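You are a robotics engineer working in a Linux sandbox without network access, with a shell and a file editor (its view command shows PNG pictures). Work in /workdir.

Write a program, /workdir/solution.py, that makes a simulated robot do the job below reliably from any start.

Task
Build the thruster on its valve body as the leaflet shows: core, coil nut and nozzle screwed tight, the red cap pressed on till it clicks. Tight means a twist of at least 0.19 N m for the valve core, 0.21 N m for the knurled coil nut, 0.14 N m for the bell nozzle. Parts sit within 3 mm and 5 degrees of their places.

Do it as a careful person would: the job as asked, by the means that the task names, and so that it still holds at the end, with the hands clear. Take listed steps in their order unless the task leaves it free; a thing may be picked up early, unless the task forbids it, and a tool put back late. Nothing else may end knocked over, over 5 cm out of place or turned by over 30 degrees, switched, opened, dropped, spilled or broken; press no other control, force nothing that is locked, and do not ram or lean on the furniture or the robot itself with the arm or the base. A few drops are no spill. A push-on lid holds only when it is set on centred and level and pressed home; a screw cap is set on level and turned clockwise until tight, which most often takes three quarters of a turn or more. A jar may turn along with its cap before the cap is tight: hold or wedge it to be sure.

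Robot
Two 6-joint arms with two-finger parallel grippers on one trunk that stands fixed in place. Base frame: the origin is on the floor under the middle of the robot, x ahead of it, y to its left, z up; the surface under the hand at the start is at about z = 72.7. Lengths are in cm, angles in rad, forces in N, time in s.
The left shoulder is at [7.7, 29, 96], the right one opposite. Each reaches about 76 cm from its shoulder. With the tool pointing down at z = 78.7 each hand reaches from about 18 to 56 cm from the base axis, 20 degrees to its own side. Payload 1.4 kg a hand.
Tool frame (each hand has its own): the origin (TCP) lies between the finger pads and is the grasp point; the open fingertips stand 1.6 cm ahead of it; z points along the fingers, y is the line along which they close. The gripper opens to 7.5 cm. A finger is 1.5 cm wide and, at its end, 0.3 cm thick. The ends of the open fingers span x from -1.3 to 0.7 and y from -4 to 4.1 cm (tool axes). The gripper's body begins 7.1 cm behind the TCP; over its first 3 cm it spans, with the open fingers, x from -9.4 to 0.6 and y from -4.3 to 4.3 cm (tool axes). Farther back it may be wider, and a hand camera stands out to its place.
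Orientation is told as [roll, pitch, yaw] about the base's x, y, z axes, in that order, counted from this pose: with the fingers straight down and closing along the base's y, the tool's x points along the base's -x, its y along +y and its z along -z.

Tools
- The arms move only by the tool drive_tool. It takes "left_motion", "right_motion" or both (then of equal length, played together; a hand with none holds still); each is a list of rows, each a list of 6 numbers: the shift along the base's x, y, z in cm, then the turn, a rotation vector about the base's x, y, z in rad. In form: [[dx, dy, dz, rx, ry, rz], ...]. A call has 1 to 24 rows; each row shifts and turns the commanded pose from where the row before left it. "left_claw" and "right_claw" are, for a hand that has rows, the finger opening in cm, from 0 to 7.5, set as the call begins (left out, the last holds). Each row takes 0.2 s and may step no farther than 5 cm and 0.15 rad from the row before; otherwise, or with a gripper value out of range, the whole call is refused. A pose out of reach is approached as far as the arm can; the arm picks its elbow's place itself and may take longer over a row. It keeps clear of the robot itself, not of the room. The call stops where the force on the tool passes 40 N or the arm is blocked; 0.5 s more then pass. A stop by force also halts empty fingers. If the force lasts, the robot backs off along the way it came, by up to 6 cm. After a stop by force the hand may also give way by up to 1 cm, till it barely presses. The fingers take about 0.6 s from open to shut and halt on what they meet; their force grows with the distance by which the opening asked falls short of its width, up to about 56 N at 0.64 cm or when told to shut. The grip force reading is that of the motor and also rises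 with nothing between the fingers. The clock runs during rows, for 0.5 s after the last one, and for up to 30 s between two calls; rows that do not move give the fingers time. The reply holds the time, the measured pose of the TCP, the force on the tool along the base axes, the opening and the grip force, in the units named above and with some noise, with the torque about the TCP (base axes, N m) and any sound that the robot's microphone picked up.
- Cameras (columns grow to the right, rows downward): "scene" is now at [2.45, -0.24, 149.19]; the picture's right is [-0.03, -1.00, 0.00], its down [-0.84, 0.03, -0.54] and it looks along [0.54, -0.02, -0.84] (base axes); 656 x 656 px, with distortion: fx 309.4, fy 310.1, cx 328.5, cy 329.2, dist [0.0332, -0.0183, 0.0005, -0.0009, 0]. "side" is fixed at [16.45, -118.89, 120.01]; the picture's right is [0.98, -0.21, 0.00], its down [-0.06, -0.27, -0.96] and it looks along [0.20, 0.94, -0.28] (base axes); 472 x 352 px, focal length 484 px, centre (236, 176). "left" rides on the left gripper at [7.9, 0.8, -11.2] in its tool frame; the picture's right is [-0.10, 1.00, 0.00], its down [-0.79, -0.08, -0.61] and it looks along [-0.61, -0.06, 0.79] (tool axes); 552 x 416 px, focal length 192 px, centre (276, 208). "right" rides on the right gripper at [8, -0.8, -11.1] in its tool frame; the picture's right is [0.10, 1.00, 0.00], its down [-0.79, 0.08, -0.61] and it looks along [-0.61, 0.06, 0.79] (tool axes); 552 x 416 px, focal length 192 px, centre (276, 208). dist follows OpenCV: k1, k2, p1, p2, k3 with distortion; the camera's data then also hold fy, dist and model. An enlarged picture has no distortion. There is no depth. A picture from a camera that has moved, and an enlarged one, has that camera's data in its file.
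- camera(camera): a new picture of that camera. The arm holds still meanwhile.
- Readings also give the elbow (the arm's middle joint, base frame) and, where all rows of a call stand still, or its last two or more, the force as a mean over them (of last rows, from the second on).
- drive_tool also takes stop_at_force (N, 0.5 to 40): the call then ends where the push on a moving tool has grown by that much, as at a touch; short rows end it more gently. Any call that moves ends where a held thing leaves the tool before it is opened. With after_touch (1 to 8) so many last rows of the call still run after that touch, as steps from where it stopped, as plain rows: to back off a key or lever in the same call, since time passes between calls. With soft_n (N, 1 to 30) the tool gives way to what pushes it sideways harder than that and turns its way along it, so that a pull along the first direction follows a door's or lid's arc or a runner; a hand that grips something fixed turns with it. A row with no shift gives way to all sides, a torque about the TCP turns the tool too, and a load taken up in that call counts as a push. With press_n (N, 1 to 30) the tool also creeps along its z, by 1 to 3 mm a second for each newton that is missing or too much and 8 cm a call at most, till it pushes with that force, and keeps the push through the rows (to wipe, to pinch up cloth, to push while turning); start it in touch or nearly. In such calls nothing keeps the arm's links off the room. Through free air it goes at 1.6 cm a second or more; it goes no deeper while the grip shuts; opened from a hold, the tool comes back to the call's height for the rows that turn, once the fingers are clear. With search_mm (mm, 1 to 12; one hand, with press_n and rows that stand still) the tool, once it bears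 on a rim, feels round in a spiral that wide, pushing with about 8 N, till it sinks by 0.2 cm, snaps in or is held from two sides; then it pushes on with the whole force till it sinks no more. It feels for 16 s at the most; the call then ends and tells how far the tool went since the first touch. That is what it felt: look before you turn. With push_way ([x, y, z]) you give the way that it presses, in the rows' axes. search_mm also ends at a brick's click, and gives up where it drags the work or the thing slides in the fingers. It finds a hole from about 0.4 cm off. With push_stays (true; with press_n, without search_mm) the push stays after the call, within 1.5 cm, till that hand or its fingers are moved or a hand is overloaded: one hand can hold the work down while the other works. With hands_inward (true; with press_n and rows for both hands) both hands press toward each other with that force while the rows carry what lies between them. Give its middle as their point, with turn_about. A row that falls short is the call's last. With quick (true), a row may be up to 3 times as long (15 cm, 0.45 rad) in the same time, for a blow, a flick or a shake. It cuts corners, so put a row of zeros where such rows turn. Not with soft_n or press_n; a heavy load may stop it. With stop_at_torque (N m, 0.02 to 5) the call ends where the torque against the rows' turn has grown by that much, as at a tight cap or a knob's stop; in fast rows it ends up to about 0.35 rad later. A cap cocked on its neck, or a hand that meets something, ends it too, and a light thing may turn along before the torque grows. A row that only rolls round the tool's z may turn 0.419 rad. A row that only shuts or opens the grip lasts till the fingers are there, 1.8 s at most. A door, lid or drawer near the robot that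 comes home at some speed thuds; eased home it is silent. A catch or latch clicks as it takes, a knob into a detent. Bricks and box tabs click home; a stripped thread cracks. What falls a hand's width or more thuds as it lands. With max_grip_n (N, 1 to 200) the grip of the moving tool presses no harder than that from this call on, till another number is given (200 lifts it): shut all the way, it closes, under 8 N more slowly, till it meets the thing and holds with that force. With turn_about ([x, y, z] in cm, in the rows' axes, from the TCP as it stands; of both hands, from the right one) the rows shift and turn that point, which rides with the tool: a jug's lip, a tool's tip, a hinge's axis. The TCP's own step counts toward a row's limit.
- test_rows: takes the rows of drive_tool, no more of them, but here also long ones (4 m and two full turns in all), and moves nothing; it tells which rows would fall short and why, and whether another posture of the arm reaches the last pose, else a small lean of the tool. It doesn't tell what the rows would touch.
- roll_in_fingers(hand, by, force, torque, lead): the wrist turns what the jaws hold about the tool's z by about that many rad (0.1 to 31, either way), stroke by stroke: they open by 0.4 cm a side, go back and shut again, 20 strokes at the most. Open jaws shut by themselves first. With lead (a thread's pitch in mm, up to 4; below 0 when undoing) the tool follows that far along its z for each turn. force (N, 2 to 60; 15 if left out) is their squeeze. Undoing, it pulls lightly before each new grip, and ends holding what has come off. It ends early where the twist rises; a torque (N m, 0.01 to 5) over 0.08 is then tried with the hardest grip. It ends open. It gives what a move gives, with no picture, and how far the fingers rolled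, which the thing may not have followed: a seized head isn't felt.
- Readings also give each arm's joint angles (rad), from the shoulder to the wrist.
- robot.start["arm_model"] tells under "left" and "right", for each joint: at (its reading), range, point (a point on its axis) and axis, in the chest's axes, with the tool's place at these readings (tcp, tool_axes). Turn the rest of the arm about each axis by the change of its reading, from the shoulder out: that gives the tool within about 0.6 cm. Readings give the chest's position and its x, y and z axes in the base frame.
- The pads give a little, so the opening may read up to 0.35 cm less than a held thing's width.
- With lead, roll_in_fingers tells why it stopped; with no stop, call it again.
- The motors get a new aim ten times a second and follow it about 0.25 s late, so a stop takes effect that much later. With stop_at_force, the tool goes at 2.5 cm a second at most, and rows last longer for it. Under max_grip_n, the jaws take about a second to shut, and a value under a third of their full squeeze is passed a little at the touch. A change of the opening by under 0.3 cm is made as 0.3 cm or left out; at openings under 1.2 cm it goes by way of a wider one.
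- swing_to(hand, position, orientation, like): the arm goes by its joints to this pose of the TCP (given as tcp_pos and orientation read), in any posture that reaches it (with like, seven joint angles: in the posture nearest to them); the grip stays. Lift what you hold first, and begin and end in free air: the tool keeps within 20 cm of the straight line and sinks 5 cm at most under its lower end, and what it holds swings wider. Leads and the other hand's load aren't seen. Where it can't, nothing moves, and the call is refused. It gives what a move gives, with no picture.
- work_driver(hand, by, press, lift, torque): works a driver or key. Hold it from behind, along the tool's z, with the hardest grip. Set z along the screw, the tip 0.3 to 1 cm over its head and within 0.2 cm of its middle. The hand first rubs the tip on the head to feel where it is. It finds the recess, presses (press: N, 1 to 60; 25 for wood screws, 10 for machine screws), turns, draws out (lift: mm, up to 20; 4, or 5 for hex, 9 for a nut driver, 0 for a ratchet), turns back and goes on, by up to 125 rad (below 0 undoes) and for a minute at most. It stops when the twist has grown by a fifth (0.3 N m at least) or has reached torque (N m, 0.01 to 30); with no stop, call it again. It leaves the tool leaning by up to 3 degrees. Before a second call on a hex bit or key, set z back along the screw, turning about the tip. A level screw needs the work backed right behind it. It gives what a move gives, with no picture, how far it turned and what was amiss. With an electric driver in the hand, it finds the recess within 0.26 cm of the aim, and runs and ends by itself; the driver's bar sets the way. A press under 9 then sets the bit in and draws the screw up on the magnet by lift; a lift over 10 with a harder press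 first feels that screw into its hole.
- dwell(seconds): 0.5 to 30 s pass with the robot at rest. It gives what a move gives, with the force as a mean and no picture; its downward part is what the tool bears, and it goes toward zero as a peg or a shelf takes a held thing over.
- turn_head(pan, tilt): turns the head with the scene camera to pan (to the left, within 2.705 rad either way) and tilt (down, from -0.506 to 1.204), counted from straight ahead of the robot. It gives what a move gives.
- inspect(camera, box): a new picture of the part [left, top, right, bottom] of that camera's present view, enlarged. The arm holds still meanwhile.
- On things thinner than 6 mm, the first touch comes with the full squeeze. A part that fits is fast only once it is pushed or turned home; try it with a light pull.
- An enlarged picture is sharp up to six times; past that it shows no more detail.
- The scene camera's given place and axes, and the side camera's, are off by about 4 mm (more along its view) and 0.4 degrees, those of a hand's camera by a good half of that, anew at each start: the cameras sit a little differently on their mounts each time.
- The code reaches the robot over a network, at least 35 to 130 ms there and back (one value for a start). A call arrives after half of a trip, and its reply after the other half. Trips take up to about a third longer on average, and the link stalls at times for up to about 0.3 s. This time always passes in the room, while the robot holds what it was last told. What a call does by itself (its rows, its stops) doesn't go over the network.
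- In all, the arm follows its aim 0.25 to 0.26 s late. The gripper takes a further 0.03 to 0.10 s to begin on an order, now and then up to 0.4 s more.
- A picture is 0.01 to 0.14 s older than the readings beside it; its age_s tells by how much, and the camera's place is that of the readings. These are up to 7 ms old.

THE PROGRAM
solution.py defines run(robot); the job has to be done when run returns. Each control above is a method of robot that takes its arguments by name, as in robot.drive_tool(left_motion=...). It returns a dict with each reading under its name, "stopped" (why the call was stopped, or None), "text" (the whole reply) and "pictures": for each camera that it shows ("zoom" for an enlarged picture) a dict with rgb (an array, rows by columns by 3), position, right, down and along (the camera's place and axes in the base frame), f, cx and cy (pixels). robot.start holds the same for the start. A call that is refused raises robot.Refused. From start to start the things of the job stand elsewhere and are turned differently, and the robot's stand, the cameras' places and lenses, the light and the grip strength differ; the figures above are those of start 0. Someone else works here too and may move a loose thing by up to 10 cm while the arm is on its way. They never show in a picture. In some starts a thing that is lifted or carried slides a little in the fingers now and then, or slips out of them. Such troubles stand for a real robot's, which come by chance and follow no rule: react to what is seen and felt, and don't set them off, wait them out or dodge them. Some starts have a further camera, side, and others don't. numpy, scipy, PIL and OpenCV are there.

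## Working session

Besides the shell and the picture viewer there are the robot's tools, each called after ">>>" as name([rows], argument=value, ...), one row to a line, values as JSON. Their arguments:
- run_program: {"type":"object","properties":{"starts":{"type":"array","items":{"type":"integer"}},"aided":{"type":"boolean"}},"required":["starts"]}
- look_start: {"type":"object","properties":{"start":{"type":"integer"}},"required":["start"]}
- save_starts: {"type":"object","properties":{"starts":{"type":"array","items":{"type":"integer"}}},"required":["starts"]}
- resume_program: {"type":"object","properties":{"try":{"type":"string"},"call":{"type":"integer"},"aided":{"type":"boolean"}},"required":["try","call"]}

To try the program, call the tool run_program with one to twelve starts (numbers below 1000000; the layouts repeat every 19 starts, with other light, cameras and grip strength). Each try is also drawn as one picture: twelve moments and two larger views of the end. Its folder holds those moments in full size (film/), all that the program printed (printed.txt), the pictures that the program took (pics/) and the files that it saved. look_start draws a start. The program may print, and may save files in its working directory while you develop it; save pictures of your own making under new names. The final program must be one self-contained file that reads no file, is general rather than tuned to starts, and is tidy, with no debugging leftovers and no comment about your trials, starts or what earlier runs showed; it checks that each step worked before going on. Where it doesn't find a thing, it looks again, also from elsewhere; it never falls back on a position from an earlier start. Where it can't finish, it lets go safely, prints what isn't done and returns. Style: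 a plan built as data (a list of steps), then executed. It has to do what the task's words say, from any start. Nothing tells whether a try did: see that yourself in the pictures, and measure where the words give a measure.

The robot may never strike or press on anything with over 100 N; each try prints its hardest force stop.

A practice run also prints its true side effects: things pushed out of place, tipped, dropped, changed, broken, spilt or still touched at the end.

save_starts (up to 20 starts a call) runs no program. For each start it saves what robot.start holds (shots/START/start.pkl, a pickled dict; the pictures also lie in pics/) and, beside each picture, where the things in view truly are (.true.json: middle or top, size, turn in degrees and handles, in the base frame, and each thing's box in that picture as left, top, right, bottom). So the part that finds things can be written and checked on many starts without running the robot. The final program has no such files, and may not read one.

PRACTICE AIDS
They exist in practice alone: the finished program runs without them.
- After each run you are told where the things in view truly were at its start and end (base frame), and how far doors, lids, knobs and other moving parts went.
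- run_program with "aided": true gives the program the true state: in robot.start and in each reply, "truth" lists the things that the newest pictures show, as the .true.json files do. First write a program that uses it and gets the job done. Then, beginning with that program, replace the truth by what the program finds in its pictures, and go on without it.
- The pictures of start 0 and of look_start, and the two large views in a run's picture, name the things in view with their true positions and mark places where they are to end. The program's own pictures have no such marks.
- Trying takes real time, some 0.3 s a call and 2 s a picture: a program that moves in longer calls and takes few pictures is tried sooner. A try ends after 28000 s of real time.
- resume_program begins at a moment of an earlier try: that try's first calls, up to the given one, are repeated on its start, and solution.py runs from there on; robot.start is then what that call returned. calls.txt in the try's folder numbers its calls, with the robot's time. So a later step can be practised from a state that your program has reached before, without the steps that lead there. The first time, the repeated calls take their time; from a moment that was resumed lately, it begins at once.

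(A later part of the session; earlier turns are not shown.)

```bash
cd /workdir && cat src/p3_arm.py
```

```text
# ------------------------------------------------------------------ arms

GEAR_PLAY = np.array([3.1, 1.8, 0.3, 2.0, 3.2, 3.2]) * 1e-3
FRICTION_LAG = np.array([10.0, 29.0, 18.0, 28.0, 25.0, 19.0]) * 1e-3
LAG_NOISE = np.array([1.8, 2.5, 3.0, 3.0, 2.5, 2.2]) * 1e-3
STIFFNESS = np.array([80.0, 80.0, 80.0, 10.0, 10.0, 10.0]) * 100
ERROR_SIZES = np.r_[np.array([1.2, 1.0, 1.2, 3.0, 3.0, 3.0]) * DEG, [0.7] * 3, [0.25] * 3, [0.3 * DEG] * 3]
ROW_LIMIT = np.array([4.8, 0.145])
OPEN = 7.5


def finger_thickness(z):
    return np.clip(0.78 - 0.3 * z, 0.3, 2.3)


def stride(a, b):
    step = twist(a, b)
    return np.array([np.linalg.norm(step[:3]), np.linalg.norm(step[3:])])


class Arm:
    """One arm. It makes up for the friction and the play of its joints, and for the errors of its
    readings, which it learns from pictures of the valve body."""

    def __init__(self, robot, side):
        self.robot, self.side, self.sign = robot, side, 1 if side == "left" else -1
        self.base = np.array([6.0, 30.0 * self.sign, 96.0])
        self.errors, self.sightings = np.zeros(15), []
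        self.command = self.read_pose(robot.start)
        self.eye = Camera(robot, side)
        self.lens = inverse(self.command) @ self.eye.whole.pose
        self.links = backward(shifted(self.command, -self.base))
        self.goal, self.way, self.lag = self.links, np.zeros(6), FRICTION_LAG.copy()
        self.doubt = np.array([np.diag([0.012, 0.2 * lag]) ** 2 for lag in FRICTION_LAG])
        self.claw, self.gap, self.load, self.stopped = OPEN, OPEN, 0.0, None

    def read_pose(self, reply):
        axes = Rotation.from_euler("xyz", reply[self.side + "_orientation"]).as_matrix() @ FINGERS_DOWN
        return pose(axes, reply[self.side + "_tcp_pos"])

    @property
    def joints(self):
        return self.links + self.errors[:6]

    @property
    def tool(self):
        return self.tool_at(self.joints)

    @property
    def camera(self):
        return self.camera_at(self.links, self.errors)

    @property
    def aim(self):
        return backward(shifted(self.command, -self.base)) + self.errors[:6]

    def tool_at(self, joints):
        return shifted(forward(joints), self.base + self.errors[6:9])

    def joints_for(self, poses):
        poses = np.array(poses)
        poses[..., :3, 3] -= self.base + self.errors[6:9]
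        return backward(poses)

    def room(self, joints):
        """How far the joints are from their nearest limit."""
        read = joints - self.errors[:6]
        return np.minimum(read - JOINT_LOW, JOINT_HIGH - read).min(-1)

    def camera_at(self, links, errors):
        tool = shifted(forward(links + errors[:6]), self.base + errors[6:9])
        return tool @ self.lens @ pose(rot(errors[12:]), errors[9:12])

    def learn(self, place, seen):
        """Takes in that a thing at a known place was seen at this pose in the camera's frame."""
        def misfit(scaled):
            rows = [scaled]
            for links, known, there in self.sightings:
                off = twist(there, inverse(self.camera_at(links, scaled * ERROR_SIZES)) @ known)
                rows.append(off / (0.08, 0.08, 0.12, 0.3 * DEG, 0.3 * DEG, 0.3 * DEG))
            return np.concatenate(rows)

        self.sightings.append((self.links, place, seen))
        self.errors = least_squares(misfit, self.errors / ERROR_SIZES, loss="soft_l1", f_scale=3.0).x * ERROR_SIZES

    def look(self, points, rim):
        """An enlarged picture of these points and of rim cm round them."""
        return self.eye.picture(points, rim, self.camera)

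    # -------------------------------------------------------------- motion

    def drive(self, aims, **options):
        """Sends the aims for the joints, one or more rows for each, and reads where the arm has got to."""
        rows, last = [], self.command
        for aim in np.clip(np.array(aims) - self.errors[:6], JOINT_LOW + 0.005, JOINT_HIGH - 0.005):
            target = shifted(forward(aim), self.base)
            count = int((stride(last, target) / ROW_LIMIT).max()) + 1
            rows += [twist(last, target) / count] * count
            last = target
        for first in range(0, len(rows), 24):
            chunk = rows[first:first + 24]
            reply = self.robot.drive_tool(**{self.side + "_motion": [row.tolist() for row in chunk],
                                             self.side + "_claw": self.claw}, **options)
            for row in chunk:
                self.command = pose(rot(row[3:]) @ self.command[:3, :3], self.command[:3, 3] + row[:3])
            self.take(reply)
            if self.stopped:
                self.command = self.read_pose(reply)
                self.doubt[:, 0, 0] += 0.02 ** 2
                break

    def take(self, reply):
        read = backward(shifted(self.read_pose(reply), -self.base))
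        self.links = np.clip(self.links, read - GEAR_PLAY, read + GEAR_PLAY)
        self.gap, self.stopped, self.reply = reply[self.side + "_finger_gap"], reply["stopped"], reply
        self.torque = reply[self.side + "_torque"][2]

    def bend(self, joints, push=None):
        """How far the soft joints give under the hand's load and under a push."""
        wrench = np.r_[self.load * Z, 0, 0, 0] + (0 if push is None else push)
        return jacobian(joints).T @ wrench / STIFFNESS if wrench.any() else np.zeros(6)

    def follow(self, path, push=None, **options):
        """Goes through a path of joint angles. The aim leads each joint by its friction lag. In touch
        with something, it also leads by what it takes to push with a force and a torque (N, N cm)."""
        free, start = push is None, self.joints
        here = start if free else self.goal
        way = np.clip((self.aim - start - self.bend(start)) / self.lag, -0.6, 0.6) if free else self.way
        aims, run = [], np.zeros(6)
        for joints in path:
            moves = np.abs(joints - here) > 0.0015
            way = np.where(moves, np.sign(joints - here), way)
            run = np.where(run * way > 0, run, 0) + moves * (joints - here)
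            here = np.where(moves, joints, here)
            aims.append(joints + way * self.lag + self.bend(joints, push))
        self.drive(aims, **options)
        self.goal, self.way = (self.joints, 0 * way) if self.stopped else (path[-1], way)
        self.doubt += np.diag([0.008, 0.003]) ** 2 * np.minimum(np.abs(self.joints - start).max() + 0.02, 1.0)
        if free and not self.stopped:
            self.note_lag(np.where(np.abs(run) > 0.015, way, 0.0))

    def note_lag(self, way):
        """After a free move: corrects the lag and the belief about the command, for each joint that ran."""
        aim, unbent = self.aim, self.joints + self.bend(self.joints)
        for index in np.flatnonzero(way):
            slope = np.array([1.0, way[index]])
            surprise = aim[index] - unbent[index] - way[index] * self.lag[index]
            self.doubt[index, 0, 0] += 4 * max(abs(surprise) - 0.015, 0.0) ** 2
            gain = self.doubt[index] @ slope / (slope @ self.doubt[index] @ slope + LAG_NOISE[index] ** 2)
            self.doubt[index] -= np.outer(gain, slope @ self.doubt[index])
            aim[index] -= gain[0] * surprise
            self.lag[index] += gain[1] * surprise
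        self.lag = np.clip(self.lag, 0.5 * FRICTION_LAG, 1.7 * FRICTION_LAG)
        self.command = shifted(forward(aim - self.errors[:6]), self.base)

    @staticmethod
    def paced(path, speed):
        """Times a finely divided path: up to speed cm a row, with a soft start and a slow end."""
        poses = [forward(joints) for joints in path]
        steps = [max((stride(a, b) * (1, 30)).max(), 25 * np.abs(change).max())
                 for a, b, change in zip(poses, poses[1:], np.diff(path, axis=0))]
        along = np.r_[0, np.cumsum(steps)]
        marks = [0.0]
        while marks[-1] < along[-1]:
            left = along[-1] - marks[-1]
            marks.append(marks[-1] + min(speed, 1.2 + marks[-1], 0.25 + 0.45 * left))
        marks = np.array(marks[1:] or [0.0]) * along[-1] / max(marks[-1], 1e-9)
        return np.array([np.interp(marks, along, column) for column in np.transpose(path)]).T

    def line(self, start, end):
        count = int((stride(start, end) / (0.7, 0.03)).max()) + 1
        return self.joints_for([between(start, end, index / count) for index in range(count + 1)])

    def go_straight(self, target, speed=2.0, **options):
        self.follow(self.paced(self.line(self.tool, target), speed), **options)

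    def settle(self, target, point, within=(0.05, 0.05, 0.15), tries=4):
        """Brings a point of the tool to its place by small steps. A joint that starts to move jumps
        a little, so only those joints are used whose step is worth that."""
        weight = 1 / np.r_[within, 1.0 * DEG, 1.0 * DEG, 8 * DEG]
        at = pose(np.eye(3), point)
        for _ in range(tries):
            here = self.tool @ at
            off = weight * twist(here, target @ at)
            slopes = weight[:, None] * np.array([twist(here, self.tool_at(self.joints + step) @ at)
                                                 for step in 1e-4 * np.eye(6)]).T / 1e-4
            best, least = None, 0.85 * off @ off - 0.8
            for used in itertools.product((False, True), repeat=6):
                part = slopes * used
                step = np.linalg.solve(part.T @ part + 400 * np.eye(6), part.T @ off)
                cost = np.sum((part @ step - off) ** 2) + np.sum((part * LAG_NOISE) ** 2)
                if cost < least:
                    best, least = step, cost
            if best is None:
                return
            self.follow([self.joints + best] * 2)

    def grip(self, opening, force=200):
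        aim = self.aim - self.bend(self.joints)
        self.claw, self.load = opening, 0.0
        self.drive([aim], max_grip_n=force)

    def hides(self, points):
        """Which of the points lie within the hand."""
        x, y, z = np.moveaxis(apply(inverse(self.tool), points), -1, 0)
        depth = np.abs(y) - self.gap / 2
        finger = (z < 1.7) & (x > z - 2.4) & (depth > 0.02) & (depth < finger_thickness(z) + 0.1)
        return (x < 0.7) & (finger | ((z < -6.9) & (x > -9.5) & (np.abs(y) < 4.5)))
```

```bash
cd /workdir && cat src/p4_bench.py src/p5_planner.py
```

```text
# ------------------------------------------------------------------ the parts

TABLE = 72.7


@dataclass(frozen=True, eq=False)
class Part:
    """A part of the thruster. seat is the height of its foot over the table once it is mounted.
    It is held at the height hold, with the tool's z at an angle within leans to its axis.
    rests are the tilts at which it can lie on the table, the likeliest first."""
    name: str
    shape: Shape
    colour: str
    rests: tuple
    seat: float
    hold: float
    leans: tuple
    squeeze: float
    weight: float
    thread: float = 0.0
    snap: float = 0.0

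    @property
    def profile(self):
        return self.shape.solids[0][2]

    @property
    def height(self):
        return self.profile[-1, 1]

    @property
    def radius(self):
        return self.profile[:, 0].max()

    @property
    def width(self):
        """Its width where it is held."""
        return 2 * np.interp(self.hold, self.profile[:, 1], self.profile[:, 0])

    @property
    def opening(self):
        return min(2 * self.radius + 1.8, OPEN)

    def middle(self, where):
        return apply(where, self.hold * Z)

    def resting(self, place, tilt, azimuth=0.0):
        """Its pose on the table with the held spot over a place."""
        axes = rot(azimuth * Z) @ rot(tilt * DEG * Y)
        lowest = (self.profile[:, 1] * axes[2, 2] - self.profile[:, 0] * abs(axes[2, 0])).min()
        return pose(axes, np.r_[place[:2] - self.hold * axes[:2, 2], TABLE - lowest])

    def balls(self, where):
        """Balls (x, y, z, radius) that about fill it."""
        heights = np.linspace(min(self.radius, self.height / 2), self.height - min(0.8, self.height / 2),
                              int(self.height / 2) + 1)
        radii = [self.profile[np.abs(self.profile[:, 1] - z) < 1.7, 0].max() + 0.2 for z in heights]
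        return np.c_[apply(where, heights[:, None] * Z), radii]


FILTER = Part("filter", FILTER_SHAPE, "brown", (0, 90), 3.4, 2.05, (20, 55), 20, 0.1)
CORE = Part("valve core", CORE_SHAPE, "steel", (90, 106, 0), 3.45, 1.6, (30, 68), 200, 1.6, 0.45)
COIL = Part("coil", COIL_SHAPE, "blue", (0, 90), 6.72, 1.4, (20, 60), 30, 0.5)
SHIELD = Part("shield", SHIELD_SHAPE, "yellow", (0, 180, 90), 7.97, 1.0, (20, 60), 20, 0.1)
NUT = Part("coil nut", NUT_SHAPE, "black", (0, 90), 9.88, 0.85, (20, 60), 30, 0.1, 1.0)
NOZZLE = Part("nozzle", NOZZLE_SHAPE, "steel", (80, 0, 180), 11.4, 5.0, (30, 60), 200, 0.4, 0.3)
CAP = Part("cap", CAP_SHAPE, "red", (0, 180, 90), 15.8, 0.9, (20, 60), 15, 0.1, snap=0.5)
PARTS = (CAP, COIL, SHIELD, FILTER, NUT, CORE, NOZZLE)


# ------------------------------------------------------------------ the bench

WORK_AREAS = (((18, 2), (72, 64)), ((18, -50), (72, 12)))


def on_table(x, y, yaw=0.0):
    return pose(rot(yaw * Z), (x, y, TABLE))


def corners(low, high, z=TABLE):
    return np.array([(x, y, z) for x in (low[0], high[0]) for y in (low[1], high[1])])


def tilt_of(where):
    return np.arccos(np.clip(where[2, 2], -1, 1))


class MatView:
    """A picture of the mat from the head, with its pixels sorted by colour."""

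    def __init__(self, picture):
        self.picture = picture
        self.scale = 0.8 * picture.focal / (picture.pose[2, 3] - TABLE)
        mat = np.median(picture.soft[picture.region(corners((26, -30), (50, 30)))], axis=0)
        red, green, blue = np.moveaxis((picture.soft + 8) / (mat + 8) * (0.8, 1.0, 1.2), 2, 0)
        light = (red + green + blue) / 3
        even = cv2.morphologyEx(((np.abs(np.log(blue / red / 1.5)) < 0.2) & (light > 0.5)).astype(np.uint8),
                                cv2.MORPH_OPEN, np.ones((15, 15)))
        _, labels, stats, _ = cv2.connectedComponentsWithStats(even)
        self.mat = labels == 1 + stats[1:, cv2.CC_STAT_AREA].argmax()
        self.free = cv2.fillConvexPoly(np.zeros_like(even), cv2.convexHull(cv2.findNonZero(np.uint8(self.mat))), 1)
        self.free = cv2.dilate(self.free, np.ones((int(4 * self.scale),) * 2)).astype(bool)
        self.rule_out(corners((10, -120), (100, -49)))
        self.tints = {"red": (red > 1.45 * green) & (red > 1.4 * blue),
                      "blue": (blue > 1.45 * green) & (blue > 1.7 * red),
                      "yellow": (green > 1.15 * blue) & (red < 1.6 * green) & (red > 0.85 * green),
                      "brown": (red > 1.1 * green) & (red < 1.8 * green) & (red > 1.3 * blue)}
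        plain = ~np.any(list(self.tints.values()), axis=0)
        around = cv2.medianBlur(np.uint8(np.clip(100 * light, 1, 255)), int(4.5 * self.scale) * 2 + 1) / 100
        rough = cv2.morphologyEx(light.astype(np.float32), cv2.MORPH_GRADIENT, np.ones((5, 5))) > 0.25 * around
        self.tints.update(black=plain & (light < 0.62 * around), steel=plain & (rough | (light < 0.6 * around)))

    def left_edge(self):
        return np.percentile(self.picture.at_height(np.argwhere(self.mat)[::20, ::-1], TABLE)[:, 1], 99.5)

    def rule_out(self, points):
        self.free &= ~self.picture.region(points)

    def spots(self, part):
        """Yields (share, place) wherever the part's colour gathers."""
        tinted = (self.tints[part.colour] & self.free).astype(np.float32)
        share = cv2.GaussianBlur(tinted, (0, 0), 0.6 * part.radius * self.scale)
        for row, column in np.argwhere((share >= cv2.dilate(share, np.ones((25, 25)))) & (share > 0.12)):
            yield share[row, column], self.picture.at_height((column, row), TABLE + 1.5)

    def check(self, part, poses, reach):
        """A match whose quality tells how well both the edges and the colour agree."""
        picture = self.picture
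        match = picture.locate(part.shape, poses, Leeway(Z, reach, 0.2, 2 * DEG, 10 * DEG))
        hull = apply(match.pose, part.shape.hull())
        pixels, region = picture.pixels(apply(inverse(picture.pose), hull)), picture.region(hull)
        if (pixels < 0).any() or (pixels > picture.size).any() or self.free[region].mean() < 0.6:
            return Match(match.pose, 0.0)
        return Match(match.pose, match.quality * min(self.tints[part.colour][region].mean() / 0.25, 1.0))


class Bench:
    """What is known of the bench: the valve body with what is on it, the leaflet and the loose parts."""

    def __init__(self, robot):
        self.eye = Camera(robot, "scene")
        self.body = self.leaflet = self.left_edge = None
        self.mounted, self.loose = {}, {}

    @property
    def stack(self):
        shape = BODY
        for part, height in self.mounted.items():
            shape = shape.carrying(part.shape, height)
        return shape

    @property
    def top(self):
        return max([BOSS_TOP] + [height + part.height for part, height in self.mounted.items()])

    def find_fixtures(self):
        """Finds the valve body and the leaflet, first roughly and then closely."""
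        wide = self.eye.picture(np.vstack([corners((30, -35), (80, 55)), (90, 10, 100)]), 0)
        found = []
        for shape, xs, ys, yaws, step in ((BODY, (36, 72), (-24, 25), (-6, 7), 6),
                                          (LEAFLET, (50, 82), (-12, 43), (-24, 25), 6)):
            guesses = [on_table(x, y, yaw * DEG) for x in range(*xs, step) for y in range(*ys, step)
                       for yaw in range(*yaws, 4)]
            found.append(wide.locate(shape, guesses, Leeway(Z, step / 2, 0.2, 0.5 * DEG, 3 * DEG), tries=6))
        close = self.eye.picture(found[0].pose[:3, 3] + 2 * Z, 9)
        body = close.locate(BODY, [found[0].pose @ pose(rot(yaw * DEG * Z)) for yaw in range(-3, 4)],
                            Leeway(Z, 1.0, 0.1, 0.2 * DEG, 3 * DEG))
        if body.quality < 0.45 or found[1].quality < 0.3:
            raise Trouble("the valve body or the leaflet is not to be seen")
        self.body, self.leaflet = (on_table(*m.pose[:2, 3], heading(m.pose[:3, 0])) for m in (body, found[1]))
        self.qualities = body.quality, found[1].quality

    def survey(self):
        """Finds the loose parts. Where one was before is tried first, then all spots of its colour."""
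        views = [MatView(self.eye.picture(corners(*area), 0)) for area in WORK_AREAS]
        self.left_edge = views[0].left_edge()
        block = np.vstack([corners((-2.6, -2.6), (4.5, 2.6), z) for z in (1.0, self.top)])
        for view in views:
            view.rule_out(apply(self.leaflet, LEAFLET_CORNERS * (1, 1.01, 1)))
            view.rule_out(apply(self.body, block))
        before, self.loose, self.scores = self.loose, {}, {}
        for part in PARTS:
            if part in self.mounted:
                continue
            best = Match(None, 0.0)
            for view, poses, reach in self.guesses(part, views, before.get(part)):
                best = max(best, view.check(part, poses, reach), key=lambda m: m.quality)
                if best.quality > (0.55 if part.colour == "steel" else 0.7):
                    break
            self.scores[part] = best
            if best.quality > 0.4:
                self.loose[part] = best.pose
                for view in views:
                    view.rule_out(apply(best.pose, part.shape.hull()))

    @staticmethod
    def guesses(part, views, before):
        """Yields (view, poses, reach), the likelier ones first."""
        if before is not None:
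            yield from ((view, [before], 0.6) for view in views)
        spots = sorted(((share, view, spot) for view in views for share, spot in view.spots(part)),
                       key=lambda entry: -entry[0])
        for tilt in part.rests:
            for _, view, spot in spots[:7]:
                yield view, [part.resting(spot, tilt, azimuth * DEG)
                             for azimuth in (range(0, 360, 12) if tilt % 180 else [0])], 1.0 + part.height / 3



# ------------------------------------------------------------------ reach and clearance

GRASP_POINT = np.array([0.2, 0.0, 1.3])
FINGER_POINTS = np.array([(0.6, -5), (0.6, -3), (0.6, -1.5), (0.6, 0), (0.6, 1.6), (-0.7, 1.6), (-1.5, 0.8), (-2.3, 0),
                          (-3.2, -1), (-4, -2), (-5.1, -3), (-6.2, -4), (-9.7, -5.2), (-1, -1), (-2.5, -3.2)])
HAND_BALLS = np.array([(x, y, -8.6, 2.7) for x in (-7.4, -4.4, -1.4) for y in (-2.6, 2.6)]
                      + [(-4.4, 0, -12.5, 4.0), (-4.4, 0, -17, 4.6), (4, 0, -11.3, 1.9), (8.2, 0, -11.6, 2.9)])
LEANS, AZIMUTHS = np.arange(-40, 71, 5), np.arange(0, 360, 10)
ATTITUDES = np.array([[attitude(azimuth * DEG, lean * DEG) for azimuth in AZIMUTHS] for lean in LEANS])
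HOVER = 5.0
RESTING_PLACES = [np.array([x, y]) for x in (32, 39, 46) for y in (-27, -18, -9, 0, 9, 18, 27)]


def hand_balls(opening):
    """Balls (x, y, z, radius) that stand for the hand, with some room to spare away from the fingertips."""
    x, z = FINGER_POINTS.T
    spare = 0.07 * np.hypot(x - GRASP_POINT[0], z - GRASP_POINT[2])
    return np.vstack([np.c_[x, side * (opening / 2 + face * finger_thickness(z)), z, spare]
                      for side in (-1, 1) for face in (0, 1)] + [HAND_BALLS])


def hand_at(point, axes):
    """Tool poses with these axes that hold a point."""
    poses = np.tile(np.eye(4), axes.shape[:-2] + (1, 1))
    poses[..., :3, :3], poses[..., :3, 3] = axes, point - axes @ GRASP_POINT
    return poses


class Space:
    """The room that the things on the bench leave to an arm."""

    def __init__(self, bench, arm, without=None):
        self.arm, self.bench = arm, bench
        body = bench.body[:3, 3]
        self.boxes = np.array([(body - (4.5, 6, 0), body + (4.5, 6, 1.3)),
                               ((-20, -60, 60), (16.5, 60, 92)),
                               ((36, bench.left_edge + 7, 0), (150, 200, 105)),
                               ((25, -200, 0), (150, -55, TABLE + 10))])
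        self.stack = np.array([(body - (2.3, 2.3, 0), body + (4.4, 2.3, 3.3)),
                               (body - (2.2, 2.2, 0), body + (2.2, 2.2, bench.top))])
        self.balls = np.vstack([part.balls(where) for part, where in bench.loose.items() if part is not without]
                               + [(6, -30 * arm.sign, 96, 12), (20, -48 * arm.sign, 108, 16)])

    def distance(self, points, at_stack=False):
        """How far each point is from the nearest thing on or beside the table."""
        x, y, z = np.moveaxis(apply(inverse(self.bench.leaflet), points), -1, 0)
        gaps = np.maximum(np.maximum(0.5 * z - 0.866 * x - 0.3, np.abs(y) - 21.3), z - 27)
        for low, high in self.boxes if at_stack else np.vstack([self.boxes, self.stack]):
            gaps = np.minimum(gaps, np.linalg.norm(points - np.clip(points, low, high), axis=-1))
        for ball in self.balls:
            gaps = np.minimum(gaps, np.linalg.norm(points - ball[:3], axis=-1) - ball[3])
        return gaps

    def clearance(self, poses, balls, at_stack=False):
        """For each tool pose, the least distance from the tool's balls to anything. The table may be nearer."""
        points = balls[:, :3] @ np.swapaxes(poses[..., :3, :3], -1, -2) + poses[..., None, :3, 3]
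        return (np.minimum(self.distance(points, at_stack), points[..., 2] - TABLE + 0.6) - balls[:, 3]).min(-1)

    def cost(self, poses, opening, lifts=(0, HOVER), at_stack=False):
        """How awkward each tool pose is, also when lifted; infinite where it cannot be taken."""
        poses = np.array([pose(place=lift * Z) @ poses for lift in lifts])
        room = self.arm.room(self.arm.joints_for(poses)).min(0)
        clear = np.zeros_like(room)
        clear[room > 0.09] = self.clearance(poses[:, room > 0.09], hand_balls(opening), at_stack).min(0)
        return np.where(clear > 0.15, (0.25 / np.maximum(room, 0.09)) ** 2 + (0.9 / np.maximum(clear, 0.15)) ** 2, np.inf)

    def route(self, target, balls):
        """A path of joint angles to a tool pose: the most direct one that keeps well clear of everything."""
        arm, best, least = self.arm, None, np.inf
        start = arm.tool
        for rise, climb, back in itertools.product((0, 3, 7, 12, 18), (0, 3, 7, 12, 18), (0, 7)):
            detour = 0.02 * (1.3 * rise + climb + back)
            if detour > least:
                continue
            vias = shifted(start, (-back, 0, rise)), shifted(target, (-back, 0, climb))
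            leave, arrive = arm.line(start, vias[0]), arm.line(vias[1], target)
            path = np.vstack([leave, np.linspace(leave[-1], arrive[0], 40), arrive])
            clear = self.clearance(np.array([arm.tool_at(joints) for joints in path]), balls)
            travelled = np.r_[0, np.cumsum(np.abs(np.diff(path, axis=0)).max(1))]
            wanted = np.minimum(3.0, np.minimum(clear[0] + 6 * travelled, clear[-1] + 6 * (travelled[-1] - travelled)))
            room = arm.room(path)
            cost = detour + (wanted - clear).max() + 30 * max(min(room[0], room[-1], 0.08) - room.min(), 0.0)
            if cost < least:
                best, least = path, cost
        return best


# ------------------------------------------------------------------ choosing grasps

@dataclass
class Grasp:
    """A way to take a part off the table. If it can't be mounted so, it is first laid down elsewhere:
    lay is then the pose that it gets there."""
    cost: float
    arm: Arm = None
    axes: np.ndarray = None
    lay: np.ndarray = None


def mounting_costs(space, part):
    """The cost of each lean and azimuth of the hand that brings a part onto the stack."""
    poses = hand_at(apply(space.bench.body, (part.seat + part.hold) * Z), ATTITUDES)
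    costs = space.cost(poses, part.width + 1.6, (0, space.bench.top - part.seat + 2.5), at_stack=True)
    if part.thread:
        costs = np.max([np.roll(costs, steps, 1) for steps in range(6)], axis=0)
    fit = (LEANS >= part.leans[0]) & (LEANS <= part.leans[1])
    return costs + np.where(fit, ((LEANS - 40) / 20) ** 2, np.inf)[:, None]


def holds(space, part, where):
    """Yields (cost, lean against the part's axis, tool axes) for the ways to hold a part that rests on the table."""
    tilt = int(round(tilt_of(where) / DEG / 5)) * 5
    if tilt % 180:
        axes, tilts = rot(heading(where[:3, 2]) * Z) @ ATTITUDES[:, ::len(AZIMUTHS) // 2], (tilt, -tilt)
    else:
        axes, tilts = ATTITUDES, [tilt] * len(AZIMUTHS)
    costs = space.cost(hand_at(part.middle(where), axes), part.opening)
    for row, column in np.argwhere(np.isfinite(costs)):
        yield costs[row, column], LEANS[row] + tilts[column], axes[row, column]


def choose_grasp(bench, arms, part):
    spaces = [Space(bench, arm, part) for arm in arms]
    mounting = {space: dict(zip(LEANS, mounting_costs(space, part).min(1))) for space in spaces}

    def direct(where):
        return min([Grasp(np.inf)] + [Grasp(cost + mounting[space].get(lean, np.inf), space.arm, axes)
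                                      for space in spaces for cost, lean, axes in holds(space, part, where)],
                   key=lambda grasp: grasp.cost)

    where = bench.loose[part]
    best = direct(where)
    if best.cost < 12:
        return best
    picks = {}
    for space in spaces:
        for cost, lean, axes in holds(space, part, where):
            if cost < picks.get((space, lean), (np.inf,))[0]:
                picks[space, lean] = cost, axes
    for place, azimuth in itertools.product(RESTING_PLACES, range(0, 360, 30) if part.rests[0] else [0]):
        lay = part.resting(place, part.rests[0], azimuth * DEG)
        if spaces[0].distance(part.balls(lay)[:, :3]).min() < part.radius + 2.5:
            continue
        onward = direct(lay).cost + 6
        for space in spaces if onward < best.cost else ():
            for cost, lean, _ in holds(space, part, lay):
                picking, axes = picks.get((space, lean), (np.inf, None))
                if picking + cost + onward < best.cost:
                    best = Grasp(picking + cost + onward, space.arm, axes, lay)
    if best.arm is None:
        raise Trouble("neither hand can get at the " + part.name)
    return best
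```

```bash
cd /workdir && cat src/p6_work.py devtools.py e8.py e9.py
```

```text
# ------------------------------------------------------------------ the work

BODY_VIEWS = ((0.0, 0.15, 24), (-0.6, 0.55, 21), (0.6, 0.6, 21), (0.0, 0.75, 19), (-0.3, 0.3, 23), (0.3, 0.3, 23))
NO_PUSH = np.zeros(6)
MISSES = ((0.15, 0), (-0.15, 0), (0.3, 0), (-0.3, 0), (0, 0.12), (0, -0.12), (0.48, 0), (-0.48, 0))
RUN_UP, PROOF_TURN = 3 * DEG, 9 * DEG


def pushing_down(force):
    return np.r_[-force * Z, 0, 0, 0]


def upright_like(axis, place):
    """A part's pose with this axis, rolled so that its y is level."""
    return pose(rot(heading(axis) * Z) @ rot(np.arccos(np.clip(axis[2], -1, 1)) * Y), place)


class Worker:
    """Moves the parts with the two arms. While a part is in a hand, held is its pose in the tool's frame."""

    def __init__(self, robot):
        self.robot, self.bench = robot, Bench(robot)
        self.arms = [Arm(robot, side) for side in ("left", "right")]
        self.arm, self.part, self.held = self.arms[0], None, None

    # -------------------------------------------------------------- getting about

    def travel(self, target, speed=4.0):
        arm = self.arm
        balls = hand_balls(max(arm.gap, arm.claw))
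        if self.held is not None:
            balls = np.vstack([balls, self.part.balls(self.held)])
        path = Space(self.bench, arm).route(target, balls)
        arm.follow(arm.paced(path, speed))
        note('travel', twist(arm.tool, target)[:3], arm.stopped)
        if arm.stopped:
            raise Trouble("the arm was stopped on its way: " + str(arm.stopped))

    @staticmethod
    def parking(arm):
        return pose(attitude(0.9 * arm.sign, 0.2), (22, 50 * arm.sign, 100))

    def park(self):
        if np.linalg.norm(self.arm.tool[:3, 3] - self.parking(self.arm)[:3, 3]) > 4:
            self.travel(self.parking(self.arm), 4.6)

    def get_ready(self):
        """Clears the head's view and finds the valve body."""
        for arm in self.arms:
            arm.follow(arm.paced(np.linspace(arm.joints, arm.joints_for(self.parking(arm)), 20), 4.6))
        self.bench.find_fixtures()

    def calibrate(self):
        """Looks at the valve body from several sides to learn where the hand truly is."""
        arm, bench = self.arm, self.bench
        middle = apply(bench.body, 2 * Z)
        for aside, lean, distance in BODY_VIEWS:
            if len(arm.sightings) >= 3:
                return
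            axes = attitude(heading(middle - arm.base) + aside * arm.sign, lean)
            view = pose(axes, middle - axes @ (arm.lens[:3, 3] + distance * unit(arm.lens[:3, 2] + (0.12, 0, 0.1))))
            view = shifted(view, max(TABLE + bench.top + 5 - view[2, 3], 0) * Z)
            if np.isinf(Space(bench, arm).cost(view[None], OPEN, (0,))[0]):
                continue
            self.travel(view)
            doubt = 1.0 if not arm.sightings else 0.3
            guesses = [turned(bench.body, arm.camera[:3, :3] @ np.array(turn) * 4 * doubt * DEG, middle)
                       for turn in itertools.product((-1, 0, 1), (-1, 0, 1), (-2, -1, 0, 1, 2))]
            picture = arm.look(middle, 8 + 3 * doubt)
            leeway = Leeway(arm.camera[:3, 2], 1 + 2.5 * doubt, 1.5 * doubt, 4 * doubt * DEG, 4 * doubt * DEG)
            match = picture.locate(bench.stack, guesses, leeway, arm.hides, tries=6)
            match = picture.locate(bench.stack, [match.pose], replace(leeway, sideways=0.3), arm.hides)
            note('calib', arm.side, match.quality, twist(bench.body, match.pose))
            if match.quality > 0.64:
                arm.learn(bench.body, inverse(arm.camera) @ match.pose)
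        if len(arm.sightings) < 2:
            raise Trouble("the %s hand's camera does not make out the valve body" % arm.side)

    # -------------------------------------------------------------- fetching

    def fetch(self, part):
        """Ends with the part in a hand that can mount it."""
        self.part = part
        for _ in range(4):
            self.park()
            self.bench.survey()
            if part not in self.bench.loose:
                raise Trouble("the %s is not to be seen" % part.name)
            grasp = choose_grasp(self.bench, self.arms, part)
            note('grasp', part.name, grasp.arm.side, grasp.cost, grasp.lay is not None)
            self.arm = grasp.arm
            self.calibrate()
            self.pick_up(grasp.axes)
            if grasp.lay is None:
                return
            self.lay_down(grasp.lay)
        raise Trouble("no good hold on the " + part.name)

    def pick_up(self, axes):
        arm, part = self.arm, self.part
        surveyed = self.bench.loose[part]
        arm.claw = part.opening
        self.travel(shifted(hand_at(part.middle(surveyed), axes), HOVER * Z))
        picture = arm.look(apply(surveyed, part.shape.hull()), 2.5)
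        turns = range(-10, 11, 5) if tilt_of(surveyed) > 0.3 else [0]
        match = picture.locate(part.shape, [turned(surveyed, turn * DEG * Z, part.middle(surveyed)) for turn in turns],
                               Leeway(Z, 1.5, 0.3, 1.5 * DEG, 5 * DEG), arm.hides)
        match = picture.refine(part.shape, match, Leeway(Z, 0, 0, 1 * DEG, 1 * DEG), arm.hides)
        note('hover', match.quality, match.pose[:3, 3] - surveyed[:3, 3], show=(picture, part.shape, match.pose))
        if match.quality < 0.38:
            raise Trouble("the %s is no longer where it was" % part.name)
        where = match.pose
        if len(turns) > 1:
            axes = rot((heading(where[:3, 2]) - heading(surveyed[:3, 2])) * Z) @ axes
        target = hand_at(part.middle(where), axes)
        above = shifted(target, 0.6 * HOVER * Z)
        arm.follow(arm.paced(np.vstack([arm.line(arm.tool, above), arm.line(above, target)]), 1.5))
        arm.settle(target, GRASP_POINT, (0.1, 0.1, 0.08), 2)
        note('at part', twist(arm.tool, target)[:3])
        arm.grip(0.0, part.squeeze)
        self.held = inverse(arm.tool) @ where
        self.held[1, 3] -= part.middle(self.held)[1]
        del self.bench.loose[part]
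        arm.load = part.weight
        arm.go_straight(shifted(arm.tool, 3.5 * Z))
        note('gap', arm.gap, part.width, arm.reply[arm.side + '_grasp_force'])
        self.check_hold()

    def check_hold(self):
        """Measures how the part sits in the fingers: as before, unless the picture clearly shows that it slid."""
        arm, part = self.arm, self.part
        if arm.gap < part.width - 0.7:
            self.held, arm.load = None, 0.0
            raise Trouble("the %s is not in the hand" % part.name)
        where, across = arm.tool @ self.held, arm.tool[:3, 1]
        picture = arm.look(apply(where, part.shape.hull()), 0.9)
        same = picture.locate(part.shape, [where], Leeway(across, 0.08, 0.1, 1.0 * DEG, 0.7 * DEG), arm.hides)
        slid = picture.locate(part.shape, [turned(where, turn * DEG * across, part.middle(where)) for turn in range(-24, 25, 4)],
                              Leeway(across, 1.0, 0.1, 1.0 * DEG, 4 * DEG), arm.hides)
        match = slid if slid.quality > same.quality + 0.05 else same
        match = picture.refine(part.shape, match, Leeway(Z, 0, 0, 0.7 * DEG, 0.7 * DEG), arm.hides)
        note('hold', same.quality, slid.quality, match.quality, part.middle(inverse(arm.tool) @ match.pose), turn_onto(self.held[:3, 2], (inverse(arm.tool) @ match.pose)[:3, 2]) / DEG,
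             show=(picture, part.shape, match.pose))
        self.held = inverse(arm.tool) @ match.pose

    def tool_for(self, where, azimuth):
        """The tool's pose that puts the held part at a pose, turned about its own axis by an azimuth."""
        facing = heading(self.held[:3, :3].T @ -X) if abs(self.held[0, 2]) < 0.5 else heading(self.held[2, :2])
        return where @ pose(rot((azimuth - facing) * Z)) @ inverse(self.held)

    def lay_down(self, where):
        arm, part = self.arm, self.part
        poses = np.array([self.tool_for(where, azimuth * DEG) for azimuth in (AZIMUTHS if tilt_of(where) < 0.1 else (0, 180))])
        costs = Space(self.bench, arm).cost(poses, part.opening)
        target = poses[costs.argmin()]
        self.travel(shifted(target, 3.5 * Z))
        arm.go_straight(shifted(target, -0.1 * Z), 1.2, push=NO_PUSH)
        self.let_go(HOVER)
        self.bench.loose[part] = where

    def let_go(self, lift):
        arm = self.arm
        arm.grip(self.part.opening)
        self.held = None
        arm.go_straight(shifted(arm.tool, lift * Z))

    # -------------------------------------------------------------- mounting

    def workable(self, poses, lifts=(0,)):
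        return Space(self.bench, self.arm).cost(np.array(poses), self.part.width + 1.6, lifts, at_stack=True)

    def offer(self):
        """Brings the held part in line with the stack, just over its top. Returns the stack's pose as seen."""
        arm, part, bench = self.arm, self.part, self.bench
        entry = bench.top + 0.5
        costs = self.workable([self.tool_for(shifted(bench.body, part.seat * Z), azimuth * DEG) for azimuth in AZIMUTHS],
                              (0, entry + 2 - part.seat))
        if part.thread:
            costs = np.mean([np.roll(np.minimum(costs, 40), steps) for steps in range(9)], axis=0) + costs
        azimuth = AZIMUTHS[costs.argmin()] * DEG
        note('offer', azimuth / DEG, costs.min())
        self.travel(self.tool_for(shifted(bench.body, (entry + 1.8) * Z), azimuth))
        self.check_hold()
        stack = self.see_stack(bench.body)
        for height in (entry + 0.5, entry):
            target = self.tool_for(stack @ pose(place=height * Z), azimuth)
            arm.go_straight(target, 1.0)
            arm.settle(target, self.held[:3, 3])
            if height > entry:
                stack = self.see_stack(stack)
        note('settled', self.foot(stack))
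        return stack, azimuth

    def see_stack(self, guess):
        """The stack's pose as the hand's camera shows it."""
        arm, bench = self.arm, self.bench
        back = inverse(arm.tool @ self.held)
        picture = arm.look(apply(guess, [2.5 * Z, (bench.top - 2) * Z]), 4.5)
        sight = unit(apply(guess, bench.top / 2 * Z) - arm.camera[:3, 3])
        match = picture.locate(bench.stack, [guess], Leeway(sight, 0.7, 0.25, 0.4 * DEG, 0.4 * DEG),
                               lambda points: arm.hides(points) | self.part.shape.contains(apply(back, points)))
        note('stack', match.quality, twist(bench.body, match.pose) / (1, 1, 1, DEG, DEG, DEG), 'foot', self.foot(match.pose), show=(picture, bench.stack, match.pose))
        return match.pose

    def foot(self, stack):
        return apply(inverse(stack) @ self.arm.tool, self.held[:3, 3])

    def lower(self, stack, azimuth):
        """Lets the part down by short steps. Where it catches, it is raised a little and tried beside."""
        arm, part = self.arm, self.part
        end, level, misses = part.seat + part.thread + part.snap, self.foot(stack)[2], iter(MISSES)
        line = stack
        while level > end - 0.1:
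            level = max(level - 0.8, end - 0.25) if level > end + 0.8 else end - 0.25
            target = self.tool_for(line @ pose(place=level * Z), azimuth)
            arm.follow(arm.paced(arm.line(arm.tool_at(arm.goal), target), 0.5), pushing_down(0.5))
            height = self.foot(stack)[2]
            note('lower', level, self.foot(stack), arm.reply[arm.side + '_ft_force'], arm.stopped)
            if height > max(level + 0.3, end + 0.2):
                miss = next(misses, None)
                if miss is None:
                    raise Trouble("the %s does not go onto its place" % part.name)
                line, level = shifted(stack, rot(azimuth * Z) @ np.r_[miss, 0]), height + 0.3
                arm.go_straight(shifted(arm.tool, 0.4 * Z), 1.0)
                target = self.tool_for(line @ pose(place=level * Z), azimuth)
                arm.settle(target, self.held[:3, 3])
                note('beside', miss, self.foot(stack), truth=(self, part))

    def best_stroke(self, point):
        """The lean, and the azimuths from and to which the hand can best turn a part clockwise."""
        costs = np.minimum(self.workable(hand_at(point, ATTITUDES)), 1e3)
        costs += np.where((LEANS >= 30) & (LEANS <= 50), ((LEANS - 40) / 20) ** 2, 1e3)[:, None]
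        best = (np.inf,)
        for steps in range(4, 15):
            worst = np.max([np.roll(costs, step, 1) for step in range(steps + 1)], axis=0)
            row, column = np.unravel_index(worst.argmin(), worst.shape)
            best = min(best, (worst.min() + 80 / steps, LEANS[row], AZIMUTHS[column], AZIMUTHS[column] - 10 * steps))
        note('stroke', *best)
        return np.array(best[1:]) * DEG

    def turn(self, start, axis, angle, force, **options):
        """Turns the hand clockwise about the stack's axis, from where it is to an angle past a start pose."""
        arm = self.arm
        done = heading(start[:3, 1]) - heading(arm.tool_at(arm.goal)[:3, 1])
        done = (done + 1) % (2 * np.pi) - 1
        path = arm.joints_for([turned(start, -part * Z, axis) for part in np.linspace(done, angle, 30)])
        arm.follow(arm.paced(path, 4.2), pushing_down(force), **options)
        return (heading(start[:3, 1]) - heading(arm.tool[:3, 1]) + 1) % (2 * np.pi) - 1

    def reach_back(self, point, lean, azimuth):
        """Opens the fingers, swings them back round the part and takes hold again."""
        arm = self.arm
        arm.grip(self.part.width + 1.6)
        self.held, here = None, arm.tool
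        behind = (azimuth - heading(here[:3, 2]) + 1) % (2 * np.pi) - 1
        leaning, spot = np.arccos(-here[2, 2]), apply(here, GRASP_POINT)
        back = [hand_at(spot + min(3 * share, 1) * (point - spot),
                        attitude(azimuth - behind + share * (behind + RUN_UP), leaning + share * (lean - leaning)))
                for share in np.linspace(0, 1, 30)]
        start = hand_at(point, attitude(azimuth, lean))
        arm.follow(np.vstack([arm.paced(arm.joints_for(back), 4.2), arm.paced(arm.line(back[-1], start), 2.0)]))
        if abs(arm.tool[2, 3] - start[2, 3]) > 0.2 or stride(arm.tool, start)[0] > 0.4:
            arm.settle(start, GRASP_POINT, (0.2, 0.2, 0.1), 2)
        note('back', twist(arm.tool, start)[:3])
        arm.grip(0.0)
        if arm.gap < self.part.width - 0.7:
            raise Trouble("the %s is not on its thread" % self.part.name)
        return start

    def screw(self, stack, azimuth, torque):
        """Turns the held part onto its thread, and on in strokes until it takes the torque."""
        arm, part = self.arm, self.part
        axis, start = stack[:3, 3], arm.tool_at(arm.goal)
        costs = self.workable([turned(start, -angle * DEG * Z, axis) for angle in range(0, 121, 5)])
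        reach = max(np.argmax(np.r_[costs, np.inf] > 12) - 1, 3) * 5 * DEG
        total = self.turn(start, axis, reach, 3.0)
        note('first stroke', reach / DEG, self.foot(stack), arm.stopped, truth=(self, part))
        lean, first, last = self.best_stroke(apply(stack, (part.seat + part.hold) * Z))
        idle, sweep = [arm.torque], first - last - 2 * RUN_UP
        while total < 18 * np.pi:
            point = apply(stack, (part.seat + part.thread * max(1 - total / (6 * np.pi), 0) + part.hold) * Z)
            start, done = self.reach_back(point, lean, first - RUN_UP), 0.0
            while done < sweep - PROOF_TURN / 2:
                done = self.turn(start, axis, sweep, 1.0, stop_at_torque=torque + 0.15)
                note('stroke', arm.gap, done / DEG, apply(arm.tool, GRASP_POINT) - point, arm.torque, 'STOP' if arm.stopped else '', truth=(self, part))
                if not arm.stopped and arm.torque < np.median(idle) + 0.22:
                    idle.append(arm.torque)
                    break
                asked = done + PROOF_TURN
                done = self.turn(start, axis, asked, 1.0)
                note('proof', (asked - done) / DEG, arm.torque, np.median(idle), (total + done) / DEG, truth=(self, part))
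                if arm.torque > np.median(idle) + torque + 0.05:
                    return
            total += done
        raise Trouble("the %s does not come tight" % part.name)
import pickle
np.set_printoptions(suppress=True,precision=2,linewidth=220)
DEV={'n':0,'robot':None}
def note(*a,show=None,truth=None):
    out=[]
    if truth and 'truth' in DEV['robot'].start and DEV.get('truth',True):
        truth[0].arm.look(apply(truth[0].bench.body,truth[0].bench.top*Z),7);a=a+('T',tru(truth[1]))
    for v in a:
        if isinstance(v,(float,np.floating)): out.append('%.2f'%v)
        elif isinstance(v,(np.ndarray,list)): out.append('['+' '.join('%.2f'%x for x in np.ravel(v))+']')
        elif v is not None: out.append(str(v))
    r=DEV['robot']
    tag=''
    if show:
        pic,shape,where=show;DEV['n']+=1;tag=' <%02d>'%DEV['n']
        im=pic.rgb.copy();_,px,_=pic.outline(shape,inverse(pic.pose)@where)
        for u,v in px: cv2.circle(im,(int((u-.5)*16),int((v-.5)*16)),10,(255,0,255),-1,cv2.LINE_AA,4)
        cv2.imwrite('s%02d.jpg'%DEV['n'],im[...,::-1],[1,92])
        pickle.dump(dict(what=a[0],png=cv2.imencode('.png',pic.rgb)[1],f=pic.focal,c=pic.centre,pose=pic.pose,where=where,tools=[(x.side,x.tool,x.gap) for x in DEV.get('arms',[])],ctx=DEV['ctx']() if 'ctx' in DEV else None),open('s%02d.pkl'%DEV['n'],'wb'))
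    print('%d@%.0f'%(r.calls,r.time),' '.join(out)+tag)
class Spy:
    def __init__(s,robot): s.r=robot;s.start=robot.start;s.Refused=robot.Refused;s.calls=0;s.time=0;s.truth={};s.pics=0;s.keep(robot.start);DEV['robot']=s
    def keep(s,r):
        s.time=r.get('time_s',s.time)
        for t in r.get('truth') or []: s.truth[t['name']]=t
    def __getattr__(s,n):
        f=getattr(s.r,n)
        def g(**k):
            r=f(**k);s.calls+=1;s.keep(r)
            if r.get('pictures'): s.pics=s.calls
            if n=='drive_tool':
                with open('drives.pkl','ab') as o: pickle.dump((s.calls,k,{a:b for a,b in r.items() if a not in('pictures','text','truth')},[(x.side,x.load) for x in DEV.get('arms',[])]),o)
            for line in r.get('text','').split('\n'):
                if any(w in line.lower() for w in('sound','click','thud','crack','heard','microphone')): print('   SOUND',line[:150])
            return r
        return g
TN={'filter':'sintered gas filter','valve core':'valve core','coil':'solenoid coil','shield':'coil shield','coil nut':'knurled coil nut','nozzle':'bell nozzle','cap':'nozzle dust cap'}
def tru(part):
    t=DEV['robot'].truth.get(TN[part.name]);return '' if t is None else '%s y%s t%s'%(t['centre'],t['yaw'],t['tilt'])
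def _flat(o):
    if isinstance(o,Spy): return('robot',)
    if isinstance(o,Part): return('part',o.name)
    if type(o).__name__ in('Worker','Bench','Arm','Camera','Picture'): return('obj',type(o).__name__,id(o),{k:_flat(v) for k,v in o.__dict__.items() if k not in('scores','edge_maps','soft')})
    if isinstance(o,dict): return('dict',[(_flat(k),_flat(v)) for k,v in o.items()])
    if isinstance(o,list): return('list',[_flat(v) for v in o])
    return('val',o)
def _un(t,robot,memo):
    if t[0]=='robot': return robot
    if t[0]=='part': return [p for p in PARTS if p.name==t[1]][0]
    if t[0]=='obj':
        if t[2] not in memo:
            o=memo[t[2]]=object.__new__(globals()[t[1]]);o.__dict__.update({k:_un(v,robot,memo) for k,v in t[3].items()})
        return memo[t[2]]
    if t[0]=='dict': return {_un(k,robot,memo):_un(v,robot,memo) for k,v in t[1]}
    if t[0]=='list': return [_un(v,robot,memo) for v in t[1]]
    return t[1]
def save(w,*extra):
    n=DEV['robot'].calls;pickle.dump((_flat(w),extra),open('state%d.pkl'%n,'wb'));print('STATE',n)
def load(robot,run,n):
    t,extra=pickle.load(open('/workdir/runs/%s/state%d.pkl'%(run,n),'rb'));robot.calls=n;w=_un(t,robot,{});DEV['arms']=w.arms
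    return (w,*extra)
RESUME=('018_start5',251)
ORDER=(FILTER,CORE,COIL,SHIELD,NUT,NOZZLE,CAP)
def seated(w,st):
    if w.held is not None:
        h=w.held.copy();w.check_hold();s2=w.see_stack(st);w.held=h
def run(robot):
    robot=Spy(robot);extra=[]
    if RESUME: w,*extra=load(robot,*RESUME)
    else: w=Worker(robot);DEV['arms']=w.arms;w.get_ready()
    DEV['ctx']=lambda:dict(part=w.part.name,mounted={p.name:h for p,h in w.bench.mounted.items()},body=w.bench.body,truth=dict(robot.truth))
    for p in ORDER:
        if p in w.bench.mounted: continue
        if extra: (st,az),extra=extra,[]
        else:
          save(w)
          for k in range(3):
            try: w.fetch(p);st,az=w.offer();break
            except Trouble as e: print('TROUBLE',e);w.held=None;w.arm.claw=OPEN
          save(w,st,az)
        a=w.arm
        w.lower(st,az);seated(w,st);note('seated',truth=(w,p));save(w,st,az)
        if p is CAP: return
        if p.thread: w.screw(st,az,0.21)
        w.let_go(max(w.bench.top,p.seat+p.height)-p.seat-p.hold+2.5);w.bench.mounted[p]=p.seat;note('done',truth=(w,p))
        pic=a.look(apply(st,[2.5*Z,(w.bench.top-2)*Z]),4.5);m=pic.locate(w.bench.stack,[st],Leeway(a.camera[:3,2],.7,.25,.4*DEG,.4*DEG),a.hides);note('after',m.quality,show=(pic,w.bench.stack,m.pose))
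    save(w)
def run(robot):
    robot=Spy(robot);a=Arm(robot,'left');DEV['arms']=[a]
    T=hand_at(np.array([48,4,93.]),attitude(-30*DEG,40*DEG))
    a.follow(a.paced(np.linspace(a.joints,a.joints_for(shifted(T,6*Z)),20),4));a.go_straight(T)
    rd=lambda: backward(shifted(a.read_pose(a.reply),-a.base))
    f=lambda v:' '.join('%5.1f'%x for x in v*1e3)
    def step(d,rows,waits=(0.5,0.5,2)):
        q0=rd();aim=a.aim
        a.drive([aim+d*(i+1)/rows for i in range(rows)]);q=rd();s='d '+' '.join('%3.0f'%x for x in d*1e3)+' r%d dq '%rows+f(q-q0)+' lag '+f(a.aim-q)+' creep'
        for t in waits:
            a.take(robot.dwell(seconds=t));q2=rd();s+=' |'+' '.join('%.1f'%x for x in (q2-q)*1e3);q=q2
        print(s)
    print('lag',f(a.aim-rd()))
    down=a.joints_for(shifted(T,-Z))-a.joints_for(T)
    for k in range(3): step(.5*down,3)
    for k in range(3): step(.15*down,1)
    step(.5*down,8)
    step(np.array([1,-1,-1,1,1,1])*2*FRICTION_LAG,2)
    step(np.array([1,-1,-1,1,1,1])*.02,3)
    for k in range(8): step(np.array([1,-1,-1,1,1,1])*.003,1,(1,))
    step(-np.array([1,-1,-1,1,1,1])*1.5*FRICTION_LAG,2,(1,))
    for k in range(8): step(-np.array([1,-1,-1,1,1,1])*.004,1,(1,))
```

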